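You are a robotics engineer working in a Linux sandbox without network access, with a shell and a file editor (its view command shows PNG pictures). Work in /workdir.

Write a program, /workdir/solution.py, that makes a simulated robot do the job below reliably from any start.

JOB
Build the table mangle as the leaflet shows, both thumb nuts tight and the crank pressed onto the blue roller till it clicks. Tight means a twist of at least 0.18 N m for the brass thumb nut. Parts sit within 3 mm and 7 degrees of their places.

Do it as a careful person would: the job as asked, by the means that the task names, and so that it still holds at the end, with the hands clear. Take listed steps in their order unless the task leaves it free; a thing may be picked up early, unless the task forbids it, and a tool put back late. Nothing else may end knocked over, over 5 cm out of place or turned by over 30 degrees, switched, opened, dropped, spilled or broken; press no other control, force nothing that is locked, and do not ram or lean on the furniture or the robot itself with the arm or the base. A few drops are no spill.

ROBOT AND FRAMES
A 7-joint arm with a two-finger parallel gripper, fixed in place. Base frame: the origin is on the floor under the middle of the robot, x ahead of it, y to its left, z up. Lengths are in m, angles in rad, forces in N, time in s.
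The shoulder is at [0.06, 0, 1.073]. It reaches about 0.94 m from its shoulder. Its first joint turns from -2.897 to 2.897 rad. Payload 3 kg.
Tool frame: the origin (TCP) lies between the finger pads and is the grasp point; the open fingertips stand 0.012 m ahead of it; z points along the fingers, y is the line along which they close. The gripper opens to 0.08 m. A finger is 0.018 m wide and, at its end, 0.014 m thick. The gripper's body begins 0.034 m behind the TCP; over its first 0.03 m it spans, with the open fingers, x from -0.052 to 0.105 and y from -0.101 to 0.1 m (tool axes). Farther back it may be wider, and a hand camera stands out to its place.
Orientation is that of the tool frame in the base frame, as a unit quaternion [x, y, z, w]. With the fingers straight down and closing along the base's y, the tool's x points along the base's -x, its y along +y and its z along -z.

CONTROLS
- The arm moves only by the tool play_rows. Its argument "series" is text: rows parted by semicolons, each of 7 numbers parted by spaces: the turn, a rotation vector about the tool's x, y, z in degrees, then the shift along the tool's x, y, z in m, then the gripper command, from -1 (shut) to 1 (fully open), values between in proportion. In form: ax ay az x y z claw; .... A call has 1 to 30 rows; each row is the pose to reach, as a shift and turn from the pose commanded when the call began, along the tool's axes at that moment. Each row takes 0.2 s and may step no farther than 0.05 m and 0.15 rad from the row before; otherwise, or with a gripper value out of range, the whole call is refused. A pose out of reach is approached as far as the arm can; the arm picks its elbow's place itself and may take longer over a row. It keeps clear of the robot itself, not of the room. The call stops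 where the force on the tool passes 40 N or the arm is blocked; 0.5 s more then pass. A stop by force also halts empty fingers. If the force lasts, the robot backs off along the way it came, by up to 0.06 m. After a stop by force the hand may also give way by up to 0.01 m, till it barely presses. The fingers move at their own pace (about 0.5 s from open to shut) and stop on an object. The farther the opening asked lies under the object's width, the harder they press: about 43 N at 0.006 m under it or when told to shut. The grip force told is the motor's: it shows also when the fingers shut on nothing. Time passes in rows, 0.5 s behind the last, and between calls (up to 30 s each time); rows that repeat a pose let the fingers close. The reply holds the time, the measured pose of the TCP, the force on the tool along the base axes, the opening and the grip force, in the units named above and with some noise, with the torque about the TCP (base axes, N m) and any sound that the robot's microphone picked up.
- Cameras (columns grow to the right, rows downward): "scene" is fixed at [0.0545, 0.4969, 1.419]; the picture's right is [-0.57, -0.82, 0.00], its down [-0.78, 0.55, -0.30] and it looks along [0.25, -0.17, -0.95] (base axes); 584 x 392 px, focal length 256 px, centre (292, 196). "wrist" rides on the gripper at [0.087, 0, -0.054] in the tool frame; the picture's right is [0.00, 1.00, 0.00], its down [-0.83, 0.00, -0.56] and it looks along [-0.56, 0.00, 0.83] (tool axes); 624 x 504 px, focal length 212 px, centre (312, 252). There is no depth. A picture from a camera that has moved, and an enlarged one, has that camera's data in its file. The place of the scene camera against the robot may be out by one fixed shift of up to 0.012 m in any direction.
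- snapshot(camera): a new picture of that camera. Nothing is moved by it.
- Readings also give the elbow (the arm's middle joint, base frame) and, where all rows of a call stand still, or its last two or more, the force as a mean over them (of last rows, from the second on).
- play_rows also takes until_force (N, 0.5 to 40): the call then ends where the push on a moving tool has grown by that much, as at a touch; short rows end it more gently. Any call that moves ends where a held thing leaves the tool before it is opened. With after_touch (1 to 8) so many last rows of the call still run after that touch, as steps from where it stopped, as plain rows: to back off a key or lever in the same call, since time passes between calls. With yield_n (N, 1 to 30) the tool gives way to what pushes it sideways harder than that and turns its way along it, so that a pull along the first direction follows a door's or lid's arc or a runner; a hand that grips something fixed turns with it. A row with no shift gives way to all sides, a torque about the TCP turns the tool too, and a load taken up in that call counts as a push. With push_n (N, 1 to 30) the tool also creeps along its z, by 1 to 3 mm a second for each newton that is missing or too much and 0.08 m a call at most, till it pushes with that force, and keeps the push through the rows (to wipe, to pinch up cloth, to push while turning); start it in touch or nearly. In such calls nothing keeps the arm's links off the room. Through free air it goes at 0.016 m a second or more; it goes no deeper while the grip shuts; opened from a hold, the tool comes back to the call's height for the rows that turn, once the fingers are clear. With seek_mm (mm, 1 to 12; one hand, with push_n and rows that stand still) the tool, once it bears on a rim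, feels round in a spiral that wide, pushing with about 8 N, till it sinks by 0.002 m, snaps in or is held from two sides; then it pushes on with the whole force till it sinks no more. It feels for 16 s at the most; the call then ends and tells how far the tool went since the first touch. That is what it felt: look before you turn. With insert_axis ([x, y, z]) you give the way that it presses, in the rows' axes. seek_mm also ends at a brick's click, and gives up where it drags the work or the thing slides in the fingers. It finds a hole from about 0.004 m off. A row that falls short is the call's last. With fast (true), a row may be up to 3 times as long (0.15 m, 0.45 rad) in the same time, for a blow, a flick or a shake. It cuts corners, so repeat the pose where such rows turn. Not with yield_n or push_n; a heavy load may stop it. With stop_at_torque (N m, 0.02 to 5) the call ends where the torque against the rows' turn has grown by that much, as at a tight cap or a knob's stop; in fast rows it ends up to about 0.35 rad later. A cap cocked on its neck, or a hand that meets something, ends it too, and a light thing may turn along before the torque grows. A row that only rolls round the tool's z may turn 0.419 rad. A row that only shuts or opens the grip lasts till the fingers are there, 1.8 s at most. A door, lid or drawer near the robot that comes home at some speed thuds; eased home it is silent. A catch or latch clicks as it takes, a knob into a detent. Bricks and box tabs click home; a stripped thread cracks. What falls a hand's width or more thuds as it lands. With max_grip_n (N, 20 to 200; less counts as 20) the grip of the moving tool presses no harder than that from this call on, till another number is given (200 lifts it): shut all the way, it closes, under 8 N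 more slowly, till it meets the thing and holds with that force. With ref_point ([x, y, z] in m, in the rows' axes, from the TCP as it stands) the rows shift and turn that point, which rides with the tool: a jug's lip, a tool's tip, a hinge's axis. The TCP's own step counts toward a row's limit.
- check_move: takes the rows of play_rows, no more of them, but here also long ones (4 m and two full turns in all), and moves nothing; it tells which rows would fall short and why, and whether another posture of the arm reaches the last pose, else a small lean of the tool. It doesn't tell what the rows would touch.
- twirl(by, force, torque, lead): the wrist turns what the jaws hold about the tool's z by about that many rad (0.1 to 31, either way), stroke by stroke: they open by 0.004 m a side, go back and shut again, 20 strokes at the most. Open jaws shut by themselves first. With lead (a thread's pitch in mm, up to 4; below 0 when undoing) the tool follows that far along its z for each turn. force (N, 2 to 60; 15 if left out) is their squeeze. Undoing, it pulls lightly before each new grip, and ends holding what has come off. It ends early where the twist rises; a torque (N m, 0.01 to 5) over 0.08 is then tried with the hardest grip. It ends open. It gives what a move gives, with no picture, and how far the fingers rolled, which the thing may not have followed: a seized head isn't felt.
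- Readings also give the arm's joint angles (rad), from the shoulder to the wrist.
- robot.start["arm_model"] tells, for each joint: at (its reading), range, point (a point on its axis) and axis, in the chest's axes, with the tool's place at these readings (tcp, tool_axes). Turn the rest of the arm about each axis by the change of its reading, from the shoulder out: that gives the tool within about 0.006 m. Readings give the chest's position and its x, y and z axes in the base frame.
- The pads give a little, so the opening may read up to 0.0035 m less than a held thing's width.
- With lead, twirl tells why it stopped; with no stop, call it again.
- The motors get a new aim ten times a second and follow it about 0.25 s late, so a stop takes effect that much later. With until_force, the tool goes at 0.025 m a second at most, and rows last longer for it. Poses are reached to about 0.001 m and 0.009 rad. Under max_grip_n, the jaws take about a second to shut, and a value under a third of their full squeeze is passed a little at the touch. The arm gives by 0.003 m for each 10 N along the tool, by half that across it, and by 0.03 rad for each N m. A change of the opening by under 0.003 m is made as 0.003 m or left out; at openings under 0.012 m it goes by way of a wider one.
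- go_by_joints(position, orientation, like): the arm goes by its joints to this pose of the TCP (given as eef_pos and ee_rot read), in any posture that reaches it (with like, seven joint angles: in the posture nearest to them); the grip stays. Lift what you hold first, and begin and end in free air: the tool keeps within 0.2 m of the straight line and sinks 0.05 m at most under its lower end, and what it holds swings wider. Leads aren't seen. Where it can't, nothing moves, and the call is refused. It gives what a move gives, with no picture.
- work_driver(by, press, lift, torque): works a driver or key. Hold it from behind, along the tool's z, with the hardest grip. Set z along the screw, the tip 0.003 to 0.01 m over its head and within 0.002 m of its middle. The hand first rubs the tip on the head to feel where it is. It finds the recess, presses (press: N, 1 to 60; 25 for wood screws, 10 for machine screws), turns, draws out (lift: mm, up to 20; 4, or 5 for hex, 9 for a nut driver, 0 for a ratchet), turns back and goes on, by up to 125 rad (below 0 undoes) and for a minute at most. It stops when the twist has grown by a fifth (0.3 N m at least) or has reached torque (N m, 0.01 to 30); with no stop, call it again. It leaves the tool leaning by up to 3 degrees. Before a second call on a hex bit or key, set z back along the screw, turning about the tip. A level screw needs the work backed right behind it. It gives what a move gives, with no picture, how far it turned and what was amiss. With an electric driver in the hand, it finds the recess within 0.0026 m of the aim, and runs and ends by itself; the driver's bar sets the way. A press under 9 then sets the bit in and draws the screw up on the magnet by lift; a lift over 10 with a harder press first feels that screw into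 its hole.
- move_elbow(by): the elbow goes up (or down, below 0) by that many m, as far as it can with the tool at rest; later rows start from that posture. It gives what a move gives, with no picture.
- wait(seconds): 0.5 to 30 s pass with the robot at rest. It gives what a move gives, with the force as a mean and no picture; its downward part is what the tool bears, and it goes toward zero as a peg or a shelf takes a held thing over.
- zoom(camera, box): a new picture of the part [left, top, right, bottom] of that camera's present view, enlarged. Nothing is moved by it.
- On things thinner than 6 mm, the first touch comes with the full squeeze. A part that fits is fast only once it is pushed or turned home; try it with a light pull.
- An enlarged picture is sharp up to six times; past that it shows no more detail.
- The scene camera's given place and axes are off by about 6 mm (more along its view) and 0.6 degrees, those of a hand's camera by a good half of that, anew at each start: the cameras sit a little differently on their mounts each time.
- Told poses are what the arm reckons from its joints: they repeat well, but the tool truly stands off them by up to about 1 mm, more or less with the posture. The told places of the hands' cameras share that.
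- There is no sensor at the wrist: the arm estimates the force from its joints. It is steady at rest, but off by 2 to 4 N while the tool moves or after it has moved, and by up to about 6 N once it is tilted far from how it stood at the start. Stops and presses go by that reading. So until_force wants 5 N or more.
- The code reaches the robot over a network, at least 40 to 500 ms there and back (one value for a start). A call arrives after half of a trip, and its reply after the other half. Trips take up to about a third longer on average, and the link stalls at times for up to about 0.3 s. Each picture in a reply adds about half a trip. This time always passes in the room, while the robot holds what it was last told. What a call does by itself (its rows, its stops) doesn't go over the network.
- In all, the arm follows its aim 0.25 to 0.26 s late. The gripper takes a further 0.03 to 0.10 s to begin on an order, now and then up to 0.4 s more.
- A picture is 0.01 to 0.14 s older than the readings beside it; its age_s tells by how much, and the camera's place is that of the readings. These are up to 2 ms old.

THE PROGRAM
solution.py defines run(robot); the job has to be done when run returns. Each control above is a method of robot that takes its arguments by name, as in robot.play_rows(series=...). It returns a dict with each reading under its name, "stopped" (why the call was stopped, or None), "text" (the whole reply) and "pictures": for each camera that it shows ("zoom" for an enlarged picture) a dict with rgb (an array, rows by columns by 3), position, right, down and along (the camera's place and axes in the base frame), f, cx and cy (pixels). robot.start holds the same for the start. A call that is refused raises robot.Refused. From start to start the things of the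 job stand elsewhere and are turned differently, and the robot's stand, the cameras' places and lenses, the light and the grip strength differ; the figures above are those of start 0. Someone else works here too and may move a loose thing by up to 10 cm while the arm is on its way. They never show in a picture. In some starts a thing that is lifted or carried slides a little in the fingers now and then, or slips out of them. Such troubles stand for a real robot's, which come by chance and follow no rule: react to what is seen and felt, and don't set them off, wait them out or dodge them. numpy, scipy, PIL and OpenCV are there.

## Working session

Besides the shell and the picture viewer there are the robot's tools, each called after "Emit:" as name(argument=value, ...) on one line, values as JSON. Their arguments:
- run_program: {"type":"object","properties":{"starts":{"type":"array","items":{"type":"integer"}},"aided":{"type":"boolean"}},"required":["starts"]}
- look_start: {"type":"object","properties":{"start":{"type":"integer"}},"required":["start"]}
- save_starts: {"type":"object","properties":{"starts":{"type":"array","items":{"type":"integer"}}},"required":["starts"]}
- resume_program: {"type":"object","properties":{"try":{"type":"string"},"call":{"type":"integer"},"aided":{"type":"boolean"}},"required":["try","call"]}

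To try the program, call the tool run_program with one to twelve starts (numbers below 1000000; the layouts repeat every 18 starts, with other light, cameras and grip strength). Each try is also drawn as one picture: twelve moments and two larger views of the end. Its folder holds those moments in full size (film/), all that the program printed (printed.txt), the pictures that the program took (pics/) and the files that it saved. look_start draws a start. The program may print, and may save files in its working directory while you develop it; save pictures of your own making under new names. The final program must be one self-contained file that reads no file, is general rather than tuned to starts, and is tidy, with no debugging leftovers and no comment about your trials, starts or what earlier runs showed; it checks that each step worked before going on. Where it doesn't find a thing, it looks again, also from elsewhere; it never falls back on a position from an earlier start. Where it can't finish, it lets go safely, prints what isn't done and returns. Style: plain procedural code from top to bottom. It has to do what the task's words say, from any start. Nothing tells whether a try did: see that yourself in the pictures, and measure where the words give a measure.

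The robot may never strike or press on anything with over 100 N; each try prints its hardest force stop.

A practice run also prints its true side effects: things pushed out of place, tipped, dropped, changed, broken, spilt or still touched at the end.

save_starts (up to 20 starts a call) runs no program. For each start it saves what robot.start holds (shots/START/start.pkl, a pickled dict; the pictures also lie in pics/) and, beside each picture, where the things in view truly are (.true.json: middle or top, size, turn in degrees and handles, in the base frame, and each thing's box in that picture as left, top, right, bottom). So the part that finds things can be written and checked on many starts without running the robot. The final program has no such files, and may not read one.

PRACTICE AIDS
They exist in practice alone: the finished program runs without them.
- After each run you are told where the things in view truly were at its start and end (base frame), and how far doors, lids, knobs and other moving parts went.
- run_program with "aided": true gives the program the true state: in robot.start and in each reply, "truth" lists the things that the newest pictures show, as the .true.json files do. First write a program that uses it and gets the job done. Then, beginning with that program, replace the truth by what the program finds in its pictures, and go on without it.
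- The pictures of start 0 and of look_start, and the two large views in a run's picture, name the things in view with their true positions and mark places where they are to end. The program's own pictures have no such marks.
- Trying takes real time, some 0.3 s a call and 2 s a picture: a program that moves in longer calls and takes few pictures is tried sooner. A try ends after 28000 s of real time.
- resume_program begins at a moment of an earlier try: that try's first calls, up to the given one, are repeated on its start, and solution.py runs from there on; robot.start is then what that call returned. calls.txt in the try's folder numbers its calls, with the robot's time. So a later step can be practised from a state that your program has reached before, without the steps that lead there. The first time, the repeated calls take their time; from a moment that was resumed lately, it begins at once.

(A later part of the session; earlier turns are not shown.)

```bash
cd /workdir && cat src/70_grip.py
```

```text
# ---------------------------------------------------------------- taking hold of parts and putting them down

HOVER = 38
STAND_OFF = 10


def around(count):
    return [turn(Z, 180 * k / count)[:3, 0] for k in range(count)]


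def grip_spots(part):
    """Where a part can be gripped from above: (point, line of closing, width, tilts of the tool, cost)."""
    name = part.name
    slight, wide = (0, 8, 16, -8, -16, 26), (0, 10, -10, 15, -15, 25, -25, -30, 35, 46)
    if name == "gutter":
        return ([((x, 0, 19.5), Y, 55.4, slight, abs(x) / 10) for x in (0, 20, -20, 39, -39, 47, -47)]
                + [((x, s * 26.5, 17), Y, 3, slight, 20) for s in ENDS for x in (0, 39, -39)]
                + [((s * 90.5, y, 17), X, 3, wide, 20 + abs(y) / 4) for s in ENDS for y in (0, 12, -12)])
    if name.endswith("roller"):
        return [((x, 0, 0), Y, 38, slight, abs(x) / 5) for x in (0, 12, -12, 22, -22, 31, -31, 47, -47)]
    if name == "top bar":
        return ([((x, 0, 22.5), Y, 13.8, slight, abs(x) / 5) for x in (0, 12, -12, 22, -22, 31, -31)]
                + [((x, 0, 4), Y, 58, slight, 30 + abs(x) / 5) for x in (0, 40, -40)]
                + [((x, s * 24, 4), Z, 7.8, slight, 30 + abs(x) / 5) for s in ENDS for x in (0, 40, -40)])
    if name.endswith("bearing"):
        peg = [((0, 0, 28.7), X, 9, (0, 10, -10, 15, -15), 0)] if name == "black bearing" else []
        return peg + [((0, y, 7), X, 23, wide, abs(y)) for y in (0, 3, -3)] + [((0, 0, 7), Y, 27.8, wide, 12)]
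    if name == "spring":
        return [((0, 0, z), axis, 17.2, wide, cost) for z, cost in ((21, 3), (18, 0), (12, 10)) for axis in around(8)]
    if name == "thumb nut":
        return [((0, 0, 10.5), turn(Z, 15)[:3, :3] @ axis, 25, wide, 0) for axis in around(6)]
    if name == "crank":
        return [((x, 0, 0), Y, 22, tilts, 5 - x + cost) for x in (1, 3, 5)
                for tilts, cost in (((-16, -22, -28), 0), ((0, 16, 22, 28), 25))] + [((48, 58, 0), Y, 18.7, wide, 60)]
    if lean_of(name, part.T) < 30:
        return [((x, 0, 53), Y, 43.8, slight, abs(x) / 5) for x in (0, 30, -30)]
    return [((s * 65, 0, z), X, 16, wide + (-38,), abs(z - 25) / 2) for s in ENDS for z in (25, 14, 8)]


def squared_up(held, point, axis):
    """How a part lies in the hand once the jaws have closed on it along an axis through a point."""
    across = held[:3, :3] @ axis
    spot = apply(held, np.array(point) * MM)
    straight = Rotation.align_vectors([Y * np.sign(across[1])], [across])[0].as_matrix()
    return pose(spot * [1, 0, 1], straight) @ pose(-spot) @ held


def grip_at(part, tool, point, axis, width, cost, back=Z):
    return SimpleNamespace(tool=tool, point=point, axis=axis, width=width, cost=cost, back=back,
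                           held=squared_up(inv(tool) @ part.T, point, axis))


def within_reach(grips):
    """Those grips that the arm reaches, the plainest first. A grip that has failed twice is left out."""
    if not grips:
        return []
    joints, margins = reach_margins([(grip.tool, raised(grip.tool, HOVER), pose(grip.back * HOVER * MM) @ grip.tool)
                                     for grip in grips])
    margins = margins.reshape(-1, 3).min(1)
    for grip, q, margin in zip(grips, joints[::3], margins):
        grip.cost += abs(q[6] - 0.8) + 30 * max(0, 0.2 - margin)
        alike = [T for T in state.failed if distance(grip.tool, T)[0] < 6 and abs(grip.tool[:3, 1] @ T[:3, 1]) > 0.95]
        failures = sum(distance(grip.tool, T)[1] < 12 for T in alike)
        grip.cost += 30 * (len(alike) + failures) if margin > 0.08 and failures < 2 else np.inf
    return sorted((grip for grip in grips if grip.cost < np.inf), key=lambda grip: grip.cost)


def too_low(tool, opening):
    """By how many millimetres the tool has to rise for the fingertips to keep off the ground."""
    tips = apply(tool, hand_shapes(round(opening))[0]["corners"])
    return max(0, (ground_at(tips, 2) - tips[:, 2]).max() / MM + 2.3)


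def top_grips(part):
    """Ways to take a part from above as it lies. The hand may go some way with a slope of the line of closing,
    and may roll a little round a roller. The gutter is best measured with the camera over its nearer end."""
    grips = []
    for point, axis, width, tilts, cost in grip_spots(part):
        across = part.T[:3, :3] @ axis
        slope = 90 - tilt_of(across)
        rolls = (0, 4, -4) if part.name.endswith("roller") else {0, np.clip(slope, -20, 20) * (abs(slope) > 8)}
        if part.name == "spring":
            rolls, tilts = (0,) * int(abs(slope) < 12), (0,) if lean_of(part.name, part.T) < 5 and point[2] > 12 else tilts
        for roll, tilt, side in product(rolls, tilts, (90, -90)):
            if abs(slope - roll) < np.degrees(np.arcsin(min(0.55, 13 / width))):
                upright = pose(apply(part.T, np.array(point) * MM)) @ turn(np.cross(across, Z), roll)
                tool = upright @ pointing_down(heading(across) + side, tilt)
                rise = too_low(tool, width + (24 if roll else 6))
                awkward = cost + abs(tilt) / 4 + abs(roll) / 2 + abs(slope - roll) / 3 + 4 * max(0, rise - 10)
                if part.name == "gutter" and (part.T[:3, :3] @ point) @ tool[:3, 0] < 0:
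                    awkward += 8
                back = -tool[:3, 2] if part.name == "feed shelf" else upright[:3, 2]
                grips.append(grip_at(part, raised(tool, rise), point, axis, width, awkward, back))
    return within_reach(grips)


def leg_grips(shelf):
    """Ways to take the feed shelf by a leg, from the side: in its place the rollers leave no room above it."""
    grips = []
    for side, end, (yaw, z) in product(TWO_WAYS, ENDS, ((25, 29), (12, 27), (0, 26))):
        leg = side @ shift(end * 65, 0, z)
        held_at = leg @ turn(Z, end * yaw) @ shift(y=-6) @ pointing_down(90, 62)
        tool = shelf.T @ held_at
        if tilt_of(-tool[:3, 2]) < 68 and not too_low(tool, 36):
            grips.append(grip_at(shelf, tool, leg[:3, 3] / MM, held_at[:3, 1], 16, 25 - yaw, -tool[:3, 2]))
    return within_reach(grips)


def pick_room(part, grip):
    """Sets how far the jaws open for a grip, and gives the hand's clearance on the way in to it.
    A grip from which the part does not show well counts as tighter."""
    tools = [pose(grip.back * mm * MM) @ grip.tool for mm in (0, 6, 12, 21, 30, HOVER)]
    options = []
    for play in 7, 4:
        opening = grip.width + 2 * play
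        own = [least_room(hand_shapes(round(opening))[1], tool, placed([part])) for tool in tools]
        around_it = [hand_room(tool, opening, part) for tool in tools[:1] + tools[2::3]]
        options.append((min(play, *around_it, 0.6 + 1.2 * min(own[1:])) * (own[0] >= 0), opening))
    room, grip.opening = max(options)
    if room < 1:
        return 0
    if least_room(hand_shapes(round(grip.width))[1], grip.tool, standing(part)) < 0.5 or not approachable(tools[-1]):
        return 0
    return max(min(room, 2), room - 8 * (1 - in_sight(some_points(part), grip.tool, part)))


def best_of(options, room_for, enough):
    """The option with the least cost, where each millimetre of room short of enough costs dearly."""
    best, least = None, np.inf
    for option in sorted(options, key=lambda option: option.cost):
        if option.cost >= least:
            break
        room = room_for(option)
        cost = option.cost + 6 * max(0, enough - room)
        if room > 1 and cost < least:
            best, least = option, cost
    return best


def seat_for(held, width, step, play=0.08):
    """The step's place, among its like turns, that leaves the hand most room and the joints some play; and that room."""
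    best = None, -1
    backs = [pose(-step.way * step.depth * share * MM) for share in (0, 0.5, 1)]
    backs += [pose((step.side * mm - step.way * STAND_OFF) * MM) @ backs[-1] for mm in (15, 30) if step.aside]
    tools = [[state.frame @ back @ seat @ inv(held) for back in backs] for seat in step.seats]
    joints, margins = reach_margins(tools)
    for seat, path, q, margin in zip(step.seats, tools, joints[::len(backs)], margins.reshape(-1, len(backs))):
        if margin.min() > play and tilt_of(-path[0][:3, 2]) < step.lean:
            room = min(hand_room(tool, width + 6) for tool in path)
            room = min(room, 12) * min(1, 0.5 + 2 * margin.min()) - 0.1 * abs(q[6] - 0.8)
            best = max(best, (seat, room), key=lambda option: option[1])
    return best


def plan_grip(part, step):
    """A grip in which the part can be put in its place."""
    def room_for(grip):
        room = pick_room(part, grip)
        return min(room + 4, seat_for(grip.held, grip.width, step)[1]) if room > 1.5 else 0

    if part.name == "feed shelf":
        return best_of(leg_grips(part), room_for, 9)
    if lean_of(part.name, part.T) < (5 if part.name in SMALL else 10):
        return best_of(top_grips(part), room_for, 9)
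    return None


def way_down(name, held, width):
    """How to hold the tool to set a held part down on the origin, and what that costs: mainly the lean left over.
    The feed shelf would topple from a lean, so it is laid on its side where it cannot be stood up."""
    options = []
    for tilt, roll in product(range(-36, 65, 2), (0, 16, -16) if name == "top bar" else (0,)):
        tool = turn(X, roll) @ pointing_down(0, tilt)
        corners = apply(tool @ held, SHAPES[name]["corners"])
        tool = pose(-np.r_[apply(tool @ held, middle_of(name))[:2], corners[:, 2].min()]) @ tool
        fall = max(0, 1 - apply(tool, hand_shapes(round(width + 10))[1]["corners"])[:, 2].min() / MM,
                   3 - apply(tool, PALM["corners"])[:, 2].min() / MM)
        lean = lean_of(name, tool @ held)
        if name == "feed shelf" and lean > 5:
            lean = 15 + abs(lean - SHELF_ON_SIDE)
        options.append((lean + 4 * fall + abs(tilt) / 20, raised(tool, fall)))
    return min(options, key=lambda option: option[0])


def plan_shift(part):
    """A grip in which the part can be set down elsewhere, as upright as may be."""
    grips = top_grips(part)
    for grip in grips:
        grip.cost += 1.5 * way_down(part.name, grip.held, grip.width)[0]
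    return best_of(grips, lambda grip: pick_room(part, grip), 4)


def check_again(part):
    """A last look from close by, unless a neighbour hides the part. Sets its pose right and tells by how much,
    or forgets it where it is no longer there."""
    if in_sight(some_points(part), state.tool, part) < 0.5:
        return np.eye(4)
    view = photo(extent(part.name, part.T), 5)
    belief = trust((1.5, 1.5, 0.1 if part.name == "spring" else 0.7), (0.5, 0.5, 2))
    T, share, _ = fit(SHAPES[part.name], part.T, [view], belief, screens=standing(part))
    log('hover fit %.2f' % share, g6(T, part.T)); show(view, part.name, T)  # dev
    if share < 0.45 or distance(T, part.T)[0] > 4:
        state.loose.remove(part)
        raise Trouble("the %s is no longer where it was" % part.name)
    moved, part.T = T @ inv(part.T), T
    return moved


def look_in_hand():
    """Measures how the part lies between the fingers. Once seen there it is taken to stay so,
    unless the picture clearly shows that it has swung about the line of closing, or else that it has slid."""
    held = state.held
    doubt = trust(0.05, 0.1) if held.seen else trust((1, 1, 0.2), (0.2, 0.2, 1))
    view = photo(extent(held.name, state.tool @ held.T), 8)
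    shape, screens = SHAPES[held.name], standing()
    free, reaches = trust((2, 0.2, 2), (0.6, 2, 0.6), view.tool), (3, 2, 1.5, 1, 0.7, 0.5)
    T, share, _ = fit(shape, view.tool @ held.T, [view], doubt, reaches[1:], screens)
    guesses = [view.tool @ turn(Y, a) @ held.T for a in ((-3, -1.5, 1.5, 3) if held.seen else (0,))]
    if held.name == "black bearing" and held.width < 12:
        guesses += [view.tool @ held.T @ turn(Z, a) for a in (-16, -12, -8, -4, 4, 8, 12, 16)]
    swung = best_fit(shape, guesses, [view], doubt, reaches[1:], screens)
    log('swung %.2f/%.2f' % (share, swung[1]), g6(inv(view.tool) @ swung[0], held.T))  # dev
    if swung[1] > share + 0.06:
        T, share, _ = swung
    for along, down, swings in ((-3, 0, 3), (0, 3), (-8, 0, 8)), (range(-10, 11, 4), (0, 4, 8, 12), range(-60, 61, 10)):
        guesses = [view.tool @ shift(x, 0, z) @ turn(Y, a) @ held.T for x in along for z in down for a in swings]
        if len(guesses) > 20:
            guesses = sorted(guesses, key=lambda guess: -fit(shape, guess, [view], free, (3, 2))[1])[:8]
        slid = best_fit(shape, guesses, [view], free, reaches, screens)
        log('in hand %.2f/%.2f w %.1f' % (share, slid[1], state.width), g6(inv(view.tool) @ T, held.T), g6(inv(view.tool) @ slid[0], held.T))  # dev
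        if slid[1] > share + 0.14:
            T, share, _ = slid
        if share > 0.55:
            break
    show(view, held.name, T)  # dev
    if share < 0.35:
        raise Trouble("the %s does not lie in the hand as it should" % held.name)
    held.T, held.seen = inv(view.tool) @ T, True


def close_on(tool, back, width):
    """Feels the open hand in to a pose and shuts it on something of that width."""
    state.way_back = back, state.aim
    move(pose(back * (HOVER - 8) * MM) @ tool, step=15)
    left = feel(tool, -back, 8, HOVER)
    if left > 5:
        state.unfound = None
        raise Trouble("the fingers met something on their way in")
    if state.reply["stopped"]:
        move(pose(back * 1.5 * MM) @ state.aim)
    opening = state.opening
    set_opening(0)
    log('gripped w %.1f of %.1f F' % (state.width, width), state.force.round(1), g6(state.tool, tool))  # dev
    if not -4 < state.width - width < 2.5:
        set_opening(opening)
        state.unfound = None
        raise Trouble("the jaws did not close on the part as they should")


def pick(part, grip):
    log('grip', part.name, np.round(grip.point), grip.axis, 'tilt %.0f' % np.degrees(np.arcsin(grip.tool[2, 0])), grip.opening)  # dev
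    state.opening = grip.opening
    state.failed.append(grip.tool)
    travel(pose(grip.back * HOVER * MM) @ grip.tool, [grip.tool, raised(grip.tool, 1.5 * HOVER)])
    close_on(check_again(part) @ grip.tool, grip.back, grip.width)
    state.failed.clear()
    state.loose.remove(part)
    state.held = SimpleNamespace(name=part.name, width=grip.width, mishaps=0, seen=False,
                                 T=squared_up(inv(state.tool) @ part.T, grip.point, grip.axis))
    state.way_back = Z, raised(state.aim, HOVER)
    if in_sight(some_points(part), state.tool) > 0.7:
        look_in_hand()
    draw_back()


def let_go(play=3):
    """Opens the jaws a little; gives the part as it was left."""
    held, state.held = state.held, None
    part = Part(held.name, state.tool @ held.T)
    set_opening(held.width + 2 * play)
    return part


def levelled(name, T):
    """A part as it comes to rest on the board when it is let go in a pose."""
    T = right_way_up(name, T)
    rolls = (0, 180) if name == "crank" else (0, *TOPPLED.get(name, ()))
    up = min(((T @ turn(X, -roll))[:3, 2] for roll in rolls), key=tilt_of)
    R = Rotation.align_vectors([Z], [up])[0].as_matrix() if tilt_of(up) < 45 else np.eye(3)
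    return resting(name, pose(R=R) @ T, apply(T, middle_of(name)))


def free_places(held):
    """Tool poses that set the held part down on a free spot of the board, the handiest first."""
    drop = way_down(held.name, held.T, held.width)[1]
    spots = apply(state.board, box(range(-350, 420, 30), range(-240, 0, 30), (0,)) * MM)
    taken = np.vstack([apply(T, shape["skin"][::5]) for shape, T in standing()])
    room = np.array([np.linalg.norm(taken[:, :2] - spot[:2], axis=1).min() / MM for spot in spots])
    tools = np.array([pose(spot) @ turn(Z, yaw) @ drop for spot in spots[room > 40] for yaw in range(0, 360, 30)])
    joints, margins = reach_margins(tools)
    costs = (np.linalg.norm(tools[:, :2, 3] - state.aim[:2, 3], axis=1) / MM / 8 + 5 * np.abs(joints[:, 6] - 0.8)
             - 100 * np.minimum(margins, 0.35) - np.repeat(np.minimum(room[room > 40], 40 + 1.3 * radius_of(held.name)), 12))
    return [tools[k] for k in np.argsort(costs) if margins[k] > 0.1]


def spot_for(held):
    """Where to set the held part down: if it can be, so that it can be taken to its place from there."""
    step = next(step for step in STEPS if step.name == held.name)
    hand = [PALM, hand_shapes(round(held.width + 10))[1]]
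    fair = []
    for tool in free_places(held):
        part = Part(held.name, levelled(held.name, tool @ held.T))
        if (all(distance(tool, failed)[0] > 50 for failed in state.failed)
                and ground_at(extent(part.name, part.T)).min() == state.board[2, 3] and in_reach(raised(tool, 2 * HOVER))
                and least_room(SHAPES[part.name], part.T, standing()) > 18
                and all(least_room(shape, tool, standing()) > 10 for shape in hand) and approachable(raised(tool, 20))
                and keeps_clear(raised(tool, 160), [raised(tool, 20)], 7)):
            state.loose.append(part)
            handy = plan_grip(part, step)
            state.loose.remove(part)
            if handy:
                return tool
            fair.append(tool)
            if len(fair) > 40:
                break
    if not fair:
        raise Trouble("there is no free spot for the %s" % held.name)
    return fair[0]


def set_down_at(tool):
    """Lowers the held part toward a pose of the tool till it stands, and leaves it there."""
    state.way_back = Z, state.aim
    if feel(tool, -Z, 7, HOVER) > 4:
        state.unfound = None
    part = let_go(5)
    state.loose.append(Part(part.name, levelled(part.name, part.T)))
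    back_out(HOVER)


def put_down():
    tool = spot_for(state.held)
    log('put down', state.held.name, on_board(tool[:3, 3]), 'tilt %.0f' % np.degrees(np.arcsin(tool[2, 0])), 'lean %.0f' % lean_of(state.held.name, tool @ state.held.T))  # dev
    state.failed.append(tool)
    travel(raised(tool, 20), [tool, tool @ shift(z=-HOVER)])
    state.failed.clear()
    set_down_at(tool)


def in_the_way(part):
    """A neighbour without which the part could be taken."""
    others = [other for other in state.loose if other is not part]
    for other in sorted(others, key=lambda other: np.linalg.norm(centre_of(other) - centre_of(part)))[:5]:
        state.loose.remove(other)
        grip = plan_shift(part)
        state.loose.append(other)
        if grip and plan_shift(other):
            return other
    raise Trouble("the hand cannot get at the %s" % part.name)


def shelf_in_mind(part):
    """The feed shelf is tall and tippy: before the hand goes down near it, it is looked at. Tells whether it is there."""
    return all(locate(other) for other in list(state.loose) if other is not part and other.name == "feed shelf"
               and np.linalg.norm(centre_of(other) - centre_of(part)) < 0.32)


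def fetch(step):
    """Finds a part for the step and takes it; one that lies badly, or is in the way, is first set down elsewhere."""
    for _ in range(6):
        if missing() != state.unfound or all(part.name != step.name for part in state.loose):
            survey()
        parts = [part for part in state.loose if part.name == step.name]
        if not parts:
            raise Trouble("no %s was found" % step.name)
        part = min(parts, key=lambda part: (lean_of(part.name, part.T) // 5, -on_board(centre_of(part))[0]))
        if not (locate(part) and shelf_in_mind(part)):
            continue
        if grip := plan_grip(part, step):
            return pick(part, grip)
        if not (grip := plan_shift(part)):
            part = in_the_way(part)
            grip = locate(part) and plan_shift(part)
        if grip:
            pick(part, grip)
            put_down()
    raise Trouble("the %s could not be laid handy" % step.name)
```

```bash
cd /workdir && cat src/20_kin.py src/30_move.py src/40_see.py src/45_frame.py
```

```text
# ---------------------------------------------------------------- the arm's kinematics

def arm_chain(q):
    """Tool poses, joint axes and points on them in the base frame, for rows of joint angles."""
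    q = np.atleast_2d(q)
    arm = state.arm
    R, p = np.tile(np.eye(3), (len(q), 1, 1)), np.tile(arm["chest"], (len(q), 1))
    axes, points = [], []
    for j in range(7):
        axes.append(R @ arm["axis"][j])
        points.append(R @ arm["point"][j] + p)
        K = np.cross(np.eye(3), unit(arm["axis"][j]))
        a = (q[:, j] - arm["at"][j])[:, None, None]
        R = R @ (np.eye(3) + np.sin(a) * K + (1 - np.cos(a)) * (K @ K))
        p = points[-1] - R @ arm["point"][j]
    T = np.tile(np.eye(4), (len(q), 1, 1))
    T[:, :3, :3], T[:, :3, 3] = R @ arm["tool_axes"].T, R @ arm["tcp"] + p
    return T, np.stack(axes, 1), np.stack(points, 1)


def solve_joints(goals, seeds, rounds=25, elbow=0.0):
    """Joint angles near the seeds for tool poses; also how far (rad) they stay from the joints' limits, which is
    below zero for a pose out of reach. The third joint moves as freely as elbow says."""
    goals = np.reshape(goals, (-1, 4, 4))
    q = np.array(np.broadcast_to(seeds, (len(goals), 7)), float)
    freedom = np.array([1, 1, elbow, 1, 1, 1, 1])[:, None]
    for _ in range(rounds):
        T, axes, points = arm_chain(q)
        spin = Rotation.from_matrix(goals[:, :3, :3] @ T[:, :3, :3].transpose(0, 2, 1)).as_rotvec()
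        miss = np.c_[goals[:, :3, 3] - T[:, :3, 3], 0.3 * spin]
        J = np.concatenate([np.cross(axes, T[:, None, :3, 3] - points), 0.3 * axes], 2) * freedom
        step = np.linalg.solve(J @ J.transpose(0, 2, 1) + 2e-4 * np.eye(7), J @ miss[..., None])[..., 0]
        q += step * np.minimum(1, 0.5 / (np.abs(step).max(1, keepdims=True) + 1e-9))
        q[:, 3] = np.maximum(q[:, 3], 0.5)
    return q, np.where(np.linalg.norm(miss, axis=1) < 2 * MM, 1, -1)


def joint_margin(q):
    low, high = state.arm["range"].T
    return np.minimum(np.minimum(q - low, high - q).min(-1), q[..., 3] - 0.55)


def elbow_up(goals, wrist_roll=0):
    """Joint angles with the elbow up for tool poses, and their margins to the limits."""
    goals = np.reshape(goals, (-1, 4, 4))
    wrist = goals[:, :3, 3] - 0.2 * goals[:, :3, 2] - state.shoulder
    seeds = np.tile([0, 0.4, 0, 2.0, wrist_roll, 0.75, 0], (len(goals), 1))
    seeds[:, 0] = np.arctan2(wrist[:, 1], wrist[:, 0])
    seeds[:, 6] = seeds[:, 0] - np.arctan2(-goals[:, 0, 1], goals[:, 1, 1]) - wrist_roll
    q, reached = solve_joints(goals, seeds)
    middle = state.arm["range"][6].mean()
    q[:, 6] = (q[:, 6] - middle + np.pi) % (2 * np.pi) + middle - np.pi
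    return q, np.minimum(reached, joint_margin(q))


def reach_margins(goals):
    """The margins for tool poses; where the tool leans far, the wrist may be rolled over to either side."""
    goals = np.reshape(goals, (-1, 4, 4))
    q, margins = elbow_up(goals)
    for roll in (-2, 2) if (goals[:, 2, 2] > -0.6).any() else ():
        margins = np.maximum(margins, elbow_up(goals, roll)[1])
    return q, margins


def track(path, q, enough=-np.inf):
    """Follows tool poses with the least motion of the joints, while the margin is enough; gives the last angles
    and the least margin."""
    least = 1
    for goal in path:
        (q,), (reached,) = solve_joints(goal, q, 4, 1)
        least = min(least, reached, joint_margin(q))
        if least <= enough:
            break
    return q, least


def follows(path, q, margin):
    return track(path, q, margin)[1] > margin

# ---------------------------------------------------------------- moving

FULL_OPENING = 80


def note(reply):
    """Keeps the readings of a reply."""
    state.reply = reply
    state.tool = pose(reply["eef_pos"], Rotation.from_quat(reply["ee_rot"]).as_matrix())
    state.joints = np.array(reply["joint angles"])
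    state.width = reply["grip_width"] / MM
    state.force = np.array(reply["ft_force"])
    state.heard += reply["text"].partition("heard:")[2].partition("\n")[0]
    return reply


def line(A, B, step, degrees=7.5):
    """Poses from A (left out) to B, at most step millimetres and so many degrees apart."""
    mm, angle = distance(A, B)
    count = int(np.ceil(max(mm / step, angle / degrees) - 1e-3))
    return [nudge(A, gap(B, A) * k / count) for k in range(1, count + 1)]


def series(path):
    claw = np.clip(2 * state.opening / FULL_OPENING - 1, -1, 1)
    rows = [inv(state.aim) @ T for T in path]
    return ";".join(" ".join("%.5f" % v for v in (*np.degrees(rotvec(T)), *T[:3, 3], claw)) for T in rows)


def check_hold(reply):
    if state.held and (state.width < min(3, state.held.width / 4) or "left the tool" in reply["text"]):
        state.slipped, state.held = Part(state.held.name, state.tool @ state.held.T), None
        raise Trouble("the %s has slipped out of the fingers" % state.slipped.name)


def play(path, **options):
    """Runs the tool through the poses and tells whether it got to the end."""
    for first in range(0, len(path), 22):
        part = path[first:first + 22]
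        reply = note(state.robot.play_rows(series=series(part), **options))
        short = "out of reach" in reply["text"]
        state.aim = state.tool if reply["stopped"] or short or "push_n" in options else part[-1]
        check_hold(reply)
        if reply["stopped"] or short:
            return False
    return True


def move(*goals, step=45):
    """Goes through free air in straight lines."""
    path = []
    for goal in goals:
        path += line(path[-1] if path else state.aim, goal, step)
    follow(path)


def follow(path):
    if not play(path + path[-1:]):
        raise Trouble("a move was cut short: %s" % (state.reply["stopped"] or "out of reach"))
    mm, degrees = distance(state.tool, state.aim)
    if mm > 2 or degrees > 0.8:
        state.aim = state.tool


def ease_to(goal):
    """Brings the tool's reading right to a place close by, making up for the arm's friction."""
    for _ in range(4):
        miss = (goal - state.tool)[:3, 3]
        if np.linalg.norm(miss) > 0.25 * MM:
            move(pose(miss) @ state.aim)


def set_opening(mm, **options):
    state.opening = mm
    play([state.aim], **options)


def at_height(T, z):
    return pose([T[0, 3], T[1, 3], z], T[:3, :3])


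def crossings(start, goal):
    """The two straight ways between two poses, turning about the vertical one way and the other; the shorter first."""
    spin = (heading(goal[:, 1]) - heading(start[:, 1]) + 180) % 360 - 180
    for spin in spin, spin - np.copysign(360, spin):
        unspun = goal @ pose(R=goal[:3, :3].T) @ turn(Z, -spin) @ pose(R=goal[:3, :3])
        mm, degrees = distance(start, unspun)
        count = int(np.ceil(max(mm / 45, np.hypot(spin, degrees) / 7.8, 1)))
        steps = [(nudge(start, gap(unspun, start) * t), t * spin) for t in np.arange(1, count + 1) / count]
        yield [nudge(T, np.r_[0, 0, 0, 0, 0, np.radians(angle)]) for T, angle in steps]


def wrenched():
    """Whether the hand is turned out of its pose, as by a long part that has caught with its end."""
    return distance(state.tool, state.aim)[1] > 1.4


def creep(goal, way, force, stride):
    """Goes slowly along a way to a pose till the push grows by so much, making up for the arm's own errors
    after each stride. Gives the millimetres that were left."""
    total = (goal - state.aim)[:3, 3] @ way / MM
    stops = [total, *np.linspace(total - min(5, total), 0, 1 + int(np.ceil((total - 5) / stride)))]
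    if stride > total:
        stops = [total, 0]
    bias = np.zeros(3)
    for first, last in zip(stops, stops[1:]):
        start, end = (pose(-way * back * MM) @ goal for back in (first, last))
        if not play(line(pose(bias) @ start, pose(bias) @ end, 4), until_force=force):
            state.aim = pose(bias + way * ((state.tool - start)[:3, 3] @ way)) @ start
            break
        if wrenched():
            break
        miss = (end - state.tool)[:3, 3]
        bias = np.clip(bias + 0.6 * (miss - way * (miss @ way)), -2 * MM, 2 * MM)
    left = (goal - state.tool)[:3, 3] @ way / MM
    log('feel %.1f left %.1f F' % (total, left), state.force.round(1), state.reply['stopped'] and state.reply['stopped'][:40], g6(inv(state.frame) @ state.tool, inv(state.frame) @ goal))  # dev
    return left


def feel(goal, way, force, stride=12):
    """Creeps to a pose. The force reading wavers, so a stop on the way counts only where it comes again."""
    left = np.inf
    for _ in range(3):
        before, left = left, creep(goal, way, force, stride)
        if left < 2 or before - left < 1.5 or wrenched():
            break
    return left

# ---------------------------------------------------------------- pictures, and fitting shapes to their edges

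WRIST_SIZE = np.array([624, 504])


@cache
def hand_shapes(opening):
    pads, fingers = hand_solids(opening)
    return make_shape(pads, 0.8), make_shape(fingers, 2.5)


def as_view(picture):
    """A picture with its camera's pose; for the hand's camera that is set right by the measured mount."""
    axes = Rotation.from_matrix(np.c_[picture["right"], picture["down"], picture["along"]]).as_matrix()
    told = pose(picture["position"], axes)
    tool = told @ inv(CAMERA)
    pads, fingers = hand_shapes(round(state.width, 1))
    return SimpleNamespace(rgb=picture["rgb"], soft=cv2.GaussianBlur(picture["rgb"].astype(np.float32), (0, 0), 0.8),
                           told=told, camera=told @ state.mount, tool=tool, f=picture["f"], pads=pads,
                           centre=np.array([picture["cx"], picture["cy"]]), screens=[(fingers, tool), (BODY, tool)])


def project(view, points):
    Q = apply(inv(view.camera), points)
    return Q[..., :2] / np.maximum(Q[..., 2:], 0.01) * view.f + view.centre


def rays_to_height(view, pixels, z):
    """Where the pixels' rays meet the level z."""
    flat = (np.asarray(pixels) - view.centre) / view.f
    ray = np.concatenate([flat, np.ones_like(flat[..., :1])], -1) @ view.camera[:3, :3].T
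    return view.camera[:3, 3] + ray * (z - view.camera[2, 3]) / np.minimum(ray[..., 2:], -0.02)


def sample(image, pixels):
    at = (pixels - 0.5).astype(np.float32)
    return cv2.remap(image, at[..., 0], at[..., 1], cv2.INTER_LINEAR, borderMode=cv2.BORDER_REPLICATE)


def inside(view, pixels, border=4):
    return ((pixels > border) & (pixels < np.array(view.rgb.shape[1::-1]) - border)).all(-1)


def photo(points, margin=8):
    """A picture of the hand's camera, enlarged so that it just holds the points and a margin in millimetres."""
    Q = apply(inv(state.tool @ CAMERA @ state.mount), np.reshape(points, (-1, 3)))
    scale = state.focal / np.maximum(Q[:, 2:], 0.03)
    pixels = Q[:, :2] * scale + WRIST_SIZE / 2
    low = np.clip((pixels - margin * MM * scale).min(0), 0, WRIST_SIZE)
    high = np.clip((pixels + margin * MM * scale).max(0), 0, WRIST_SIZE)
    half = WRIST_SIZE / 2 * np.clip(((high - low) / WRIST_SIZE).max(), 1 / 6, 0.95)
    middle = np.clip((low + high) / 2, half, WRIST_SIZE - half)
    reply = state.robot.zoom(camera="wrist", box=[int(round(v)) for v in (*(middle - half), *(middle + half))])
    return as_view(reply["pictures"]["zoom"])


def edge_points(shape, T, view, screens):
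    """The shape's edge points that show: in the camera's frame, in pixels, and their normals in the picture."""
    index = seen_edges(shape, T, view.camera[:3, 3], screens)
    to_camera = inv(view.camera) @ T
    Q = apply(to_camera, shape["p"][index])
    flat = Q[:, :2] / np.maximum(Q[:, 2:], 0.01)
    along = shape["along"][index] @ to_camera[:3, :3].T
    normal = unit(along[:, :2] - flat * along[:, 2:])[:, ::-1] * [-1, 1]
    pixels = flat * view.f + view.centre
    keep = inside(view, pixels) & (Q[:, 2] > 0.02)
    return Q[keep], pixels[keep], normal[keep]


def nearest_edges(view, pixels, normal, reach):
    """How many pixels along its normal each point lies from a picture edge, and that edge's contrast."""
    steps = np.arange(-reach - 2, reach + 3)
    across = pixels[:, None] + steps[None, :, None] * normal[:, None]
    sideways = normal[:, None, ::-1] * [-1, 1]
    profile = sum(sample(view.soft, across + k * sideways) for k in (-2, 0, 2)) / 3
    slope = np.linalg.norm(profile[:, 2:] - profile[:, :-2], axis=2) / 2
    before, here, after = slope[:, :-2], slope[:, 1:-1], slope[:, 2:]
    contrast = ((here >= before) & (here > after)) * here / (profile[:, 2:-2].mean(2) + 25)
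    best = (np.minimum(contrast, 0.15) * np.exp(-0.5 * (steps[2:-2] / (0.6 * reach)) ** 2)).argmax(1)
    pick = np.arange(len(best)), best
    between = 0.5 * (before - after)[pick] / np.minimum((before - 2 * here + after)[pick], -1e-6)
    return steps[2:-2][best] + np.clip(between, -0.5, 0.5), contrast[pick]


def trust(mm, degrees, axes=np.eye(3)):
    """The weight of a belief about a pose that holds to so many millimetres and degrees along the axes."""
    spread = np.r_[np.broadcast_to(mm, 3) * MM, np.radians(np.broadcast_to(degrees, 3))]
    both_axes = np.kron(np.eye(2), axes[:3, :3])
    return both_axes @ np.diag(spread ** -2.0) @ both_axes.T


def fit(shape, T, views, belief, reaches=(3, 2, 1.5, 1, 0.7, 0.5), screens=(), anchor=None):
    """Draws a shape onto the edges in the views, searching so many millimetres round it in turn.
    Gives the pose, the share of the shape's edge points that lie on a picture edge, and the pose's weight."""
    anchor = T if anchor is None else anchor
    for reach_mm in reaches:
        H, b, hits = np.zeros((6, 6)), np.zeros(6), [np.zeros(5)]
        for view in views:
            Q, pixels, normal = edge_points(shape, T, view, [*view.screens, *screens])
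            if len(Q) < 5:
                continue
            per_mm = view.f * MM / np.median(Q[:, 2])
            reach = max(3, int(reach_mm * per_mm))
            offset, contrast = nearest_edges(view, pixels, normal, reach)
            rate = np.c_[normal, -(normal * Q[:, :2]).sum(1) / Q[:, 2]] * (view.f / Q[:, 2:]) @ view.camera[:3, :3].T
            J = np.c_[rate, np.cross(apply(view.camera, Q) - T[:3, 3], rate)]
            weight = np.clip((contrast - 0.01) / 0.04, 0, 1) / (1 + (offset / (0.4 * reach)) ** 2) / 4
            H += J.T @ (J * weight[:, None])
            b += J.T @ (weight * offset)
            hits.append(np.clip((contrast - 0.015) / 0.03, 0, 1) * (np.abs(offset) < max(1.3, 0.4 * per_mm)))
        T = nudge(T, np.linalg.solve(H + belief, b + belief @ gap(anchor, T)))
    return T, np.concatenate(hits).mean(), H


def best_fit(shape, guesses, views, belief, reaches, screens=()):
    return max((fit(shape, T, views, belief, reaches, screens) for T in guesses), key=lambda result: result[1])


def silhouette(view, shape, T):
    mask = np.zeros(view.rgb.shape[:2], np.uint8)
    for solid in shape["solids"]:
        pixels = np.clip(project(view, apply(T, solid)) - 0.5, -4000, 4000)
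        cv2.fillConvexPoly(mask, cv2.convexHull(np.int32(pixels * 8)), 1, shift=3)
    return mask


def edge_maps(view, shrink):
    """For eight directions of an edge's normal, how surely one lies at each pixel of the shrunk picture."""
    small = cv2.resize(view.rgb.astype(np.float32), None, fx=1 / shrink, fy=1 / shrink, interpolation=cv2.INTER_AREA)
    small = cv2.GaussianBlur(small, (0, 0), 0.8)
    down, right = np.gradient(small, axis=(0, 1))
    a = np.arange(8)[:, None, None, None] * np.pi / 8
    slope = np.linalg.norm(np.cos(a) * right + np.sin(a) * down, axis=3)
    return np.clip((slope / (small.mean(2) + 25) - 0.02) / 0.08, 0, 1) * (slope / (slope.max(0) + 1e-6)) ** 6


def search(shape, guesses, view, cell, window, keep, tint=None):
    """Slides each guess over the picture, in steps of cell and by up to window millimetres; gives the best few as
    (score, pose). With a tint, the pixels of the right colour, the shape's first solid has to lie on those."""
    middle, body = shape["corners"].mean(0), shape["solids"][0]
    core = 0.3 * body.mean(0) + 0.7 * body[::1 + len(body) // 12]
    if not guesses:
        return []
    per_mm = view.f * MM / np.median([apply(inv(view.camera) @ T, middle)[2] for T in guesses[::7]])
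    shrink = max(1, cell * per_mm)
    reach = int(window * per_mm / shrink) + 1
    maps = edge_maps(view, shrink)
    tint = np.ones_like(maps[0]) if tint is None else cv2.resize(np.float32(tint), maps.shape[:0:-1])
    maps = np.pad([*maps, tint], ((0, 0), (reach + 1,) * 2, (reach + 1,) * 2)).astype(np.float32)
    slides = np.mgrid[-reach:reach + 1, -reach:reach + 1].reshape(2, -1).T

    def slid(layers, pixels):
        column, row = (pixels / shrink).astype(int).T + reach + 1
        at = np.ravel_multi_index((layers, row, column), maps.shape, mode="clip")
        return maps.take(at[:, None] + slides @ [1, maps.shape[2]], mode="clip").mean(0)

    found = []
    for T in guesses:
        _, pixels, normal = edge_points(shape, T, view, ())
        if len(pixels) < 20:
            continue
        some = np.linspace(0, len(pixels) - 1, min(len(pixels), 90)).astype(int)
        direction = np.round(np.arctan2(normal[some, 1], normal[some, 0]) * 8 / np.pi).astype(int) % 8
        scores = slid(direction, pixels[some]) * (0.2 + 0.8 * slid(8, project(view, apply(T, core))))
        centre = apply(T, middle)
        moved = rays_to_height(view, project(view, centre) + slides[scores.argmax()] * shrink, centre[2])
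        found.append((scores.max(), pose(moved - centre) @ T))
    return sorted(found, key=lambda item: -item[0])[:keep]

# ---------------------------------------------------------------- finding the frame and measuring the camera's mount

def red_patches(view, size):
    """The pixels that have the frame's red all round them."""
    r, g, b = np.moveaxis(view.soft + 8, -1, 0)
    red = (r > 1.55 * g) & (np.abs(g - b) < 0.3 * (r - g))
    return cv2.erode(red.astype(np.uint8), np.ones((size, size), np.uint8)) > 0


def bench_heading(pictures):
    """In which direction from the shoulder the red parts lie, going by the first pictures."""
    points = [state.tool[:3, 3]]
    for view in map(as_view, pictures.values()):
        pixels = np.argwhere(red_patches(view, 3))[:, ::-1]
        points += list(rays_to_height(view, pixels, state.shoulder[2] - 0.32))
    return np.mean(np.percentile([heading(point - state.shoulder) for point in points], (2, 70)))


def frame_guesses(view):
    """Poses that the frame may have, going by the largest red patches in a view from well above it."""
    rows, columns = np.nonzero(red_patches(view, 13))
    cells, counts = np.unique(np.c_[columns, rows] // 36, axis=0, return_counts=True)
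    seeds = (cells[np.argsort(-counts)[:8]] + 0.5) * 36
    return [pose(rays_to_height(view, seed, view.camera[2, 3] - depth)) @ turn(Z, yaw)
            for seed in seeds for depth in (0.41, 0.45, 0.49) for yaw in range(0, 360, 8)]


def adjust_mount(frame_fits, pad_fits):
    """Sets the camera's mount and the frame's pose so that all the fits, each a (view, pose, weight), agree."""
    terms = []
    for fits, doubt in (frame_fits, trust(0.5, 0.08)), (pad_fits, trust(0.1, 0.5)):
        for view, T, H in fits:
            weight = np.linalg.inv(np.linalg.inv(H + trust(50, 20)) + np.linalg.inv(doubt))
            terms.append((view, inv(view.camera) @ T, np.linalg.cholesky(weight).T, fits is pad_fits))

    def misses(d):
        mount, frame = nudge(np.eye(4), d[:6]), nudge(state.frame, d[6:])
        rows = [root @ gap(view.told @ mount @ seen, view.tool if pads else frame) for view, seen, root, pads in terms]
        return np.concatenate(rows + [np.sqrt(trust(4, 0.5)) @ d[:6], frame[:2, 2] / np.radians(0.02)])

    d = least_squares(misses, np.zeros(12), x_scale=MM).x
    state.mount, state.frame = nudge(np.eye(4), d[:6]), nudge(state.frame, d[6:])
    return misses(d)


def calibrate(frame_views, pad_views):
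    """Measures the mount from views of the frame and of the finger pads; gives the worst share of edges found."""
    frame_fits, pad_fits = [], []
    for wide in True, True, True, False, False:
        shares = []
        for fits, views in (frame_fits, frame_views), (pad_fits, pad_views):
            fits.clear()
            for view in views:
                view.camera = view.told @ state.mount
                if views is frame_views:
                    shape, middle, offsets = FRAME, state.frame, box((-4, 4), (-4, 4), (0,))
                    belief, reaches = trust(10, 2), (8, 6, 4, 3, 2, 1.5, 1)[0 if wide else 4:]
                else:
                    view.screens = []
                    shape, middle, offsets = view.pads, view.tool, box((-3, 3), (-2, 0, 2), range(-8, 9, 2))
                    belief, reaches = trust(3, 0.5), (2, 1.5, 1, 0.7, 0.5, 0.3)[0 if wide else 3:]
                guesses = [middle] + [middle @ shift(*offset) for offset in offsets if wide]
                T, share, H = best_fit(shape, guesses, [view], belief, reaches)
                fits.append((view, T, H))
                shares.append(share)
            misses = adjust_mount(frame_fits, pad_fits)
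        log('calibrated', np.round(shares, 2), 'chi %.0f' % (misses ** 2).sum(), g6(state.mount, np.eye(4))) if not wide else None  # dev
    return min(shares)
```

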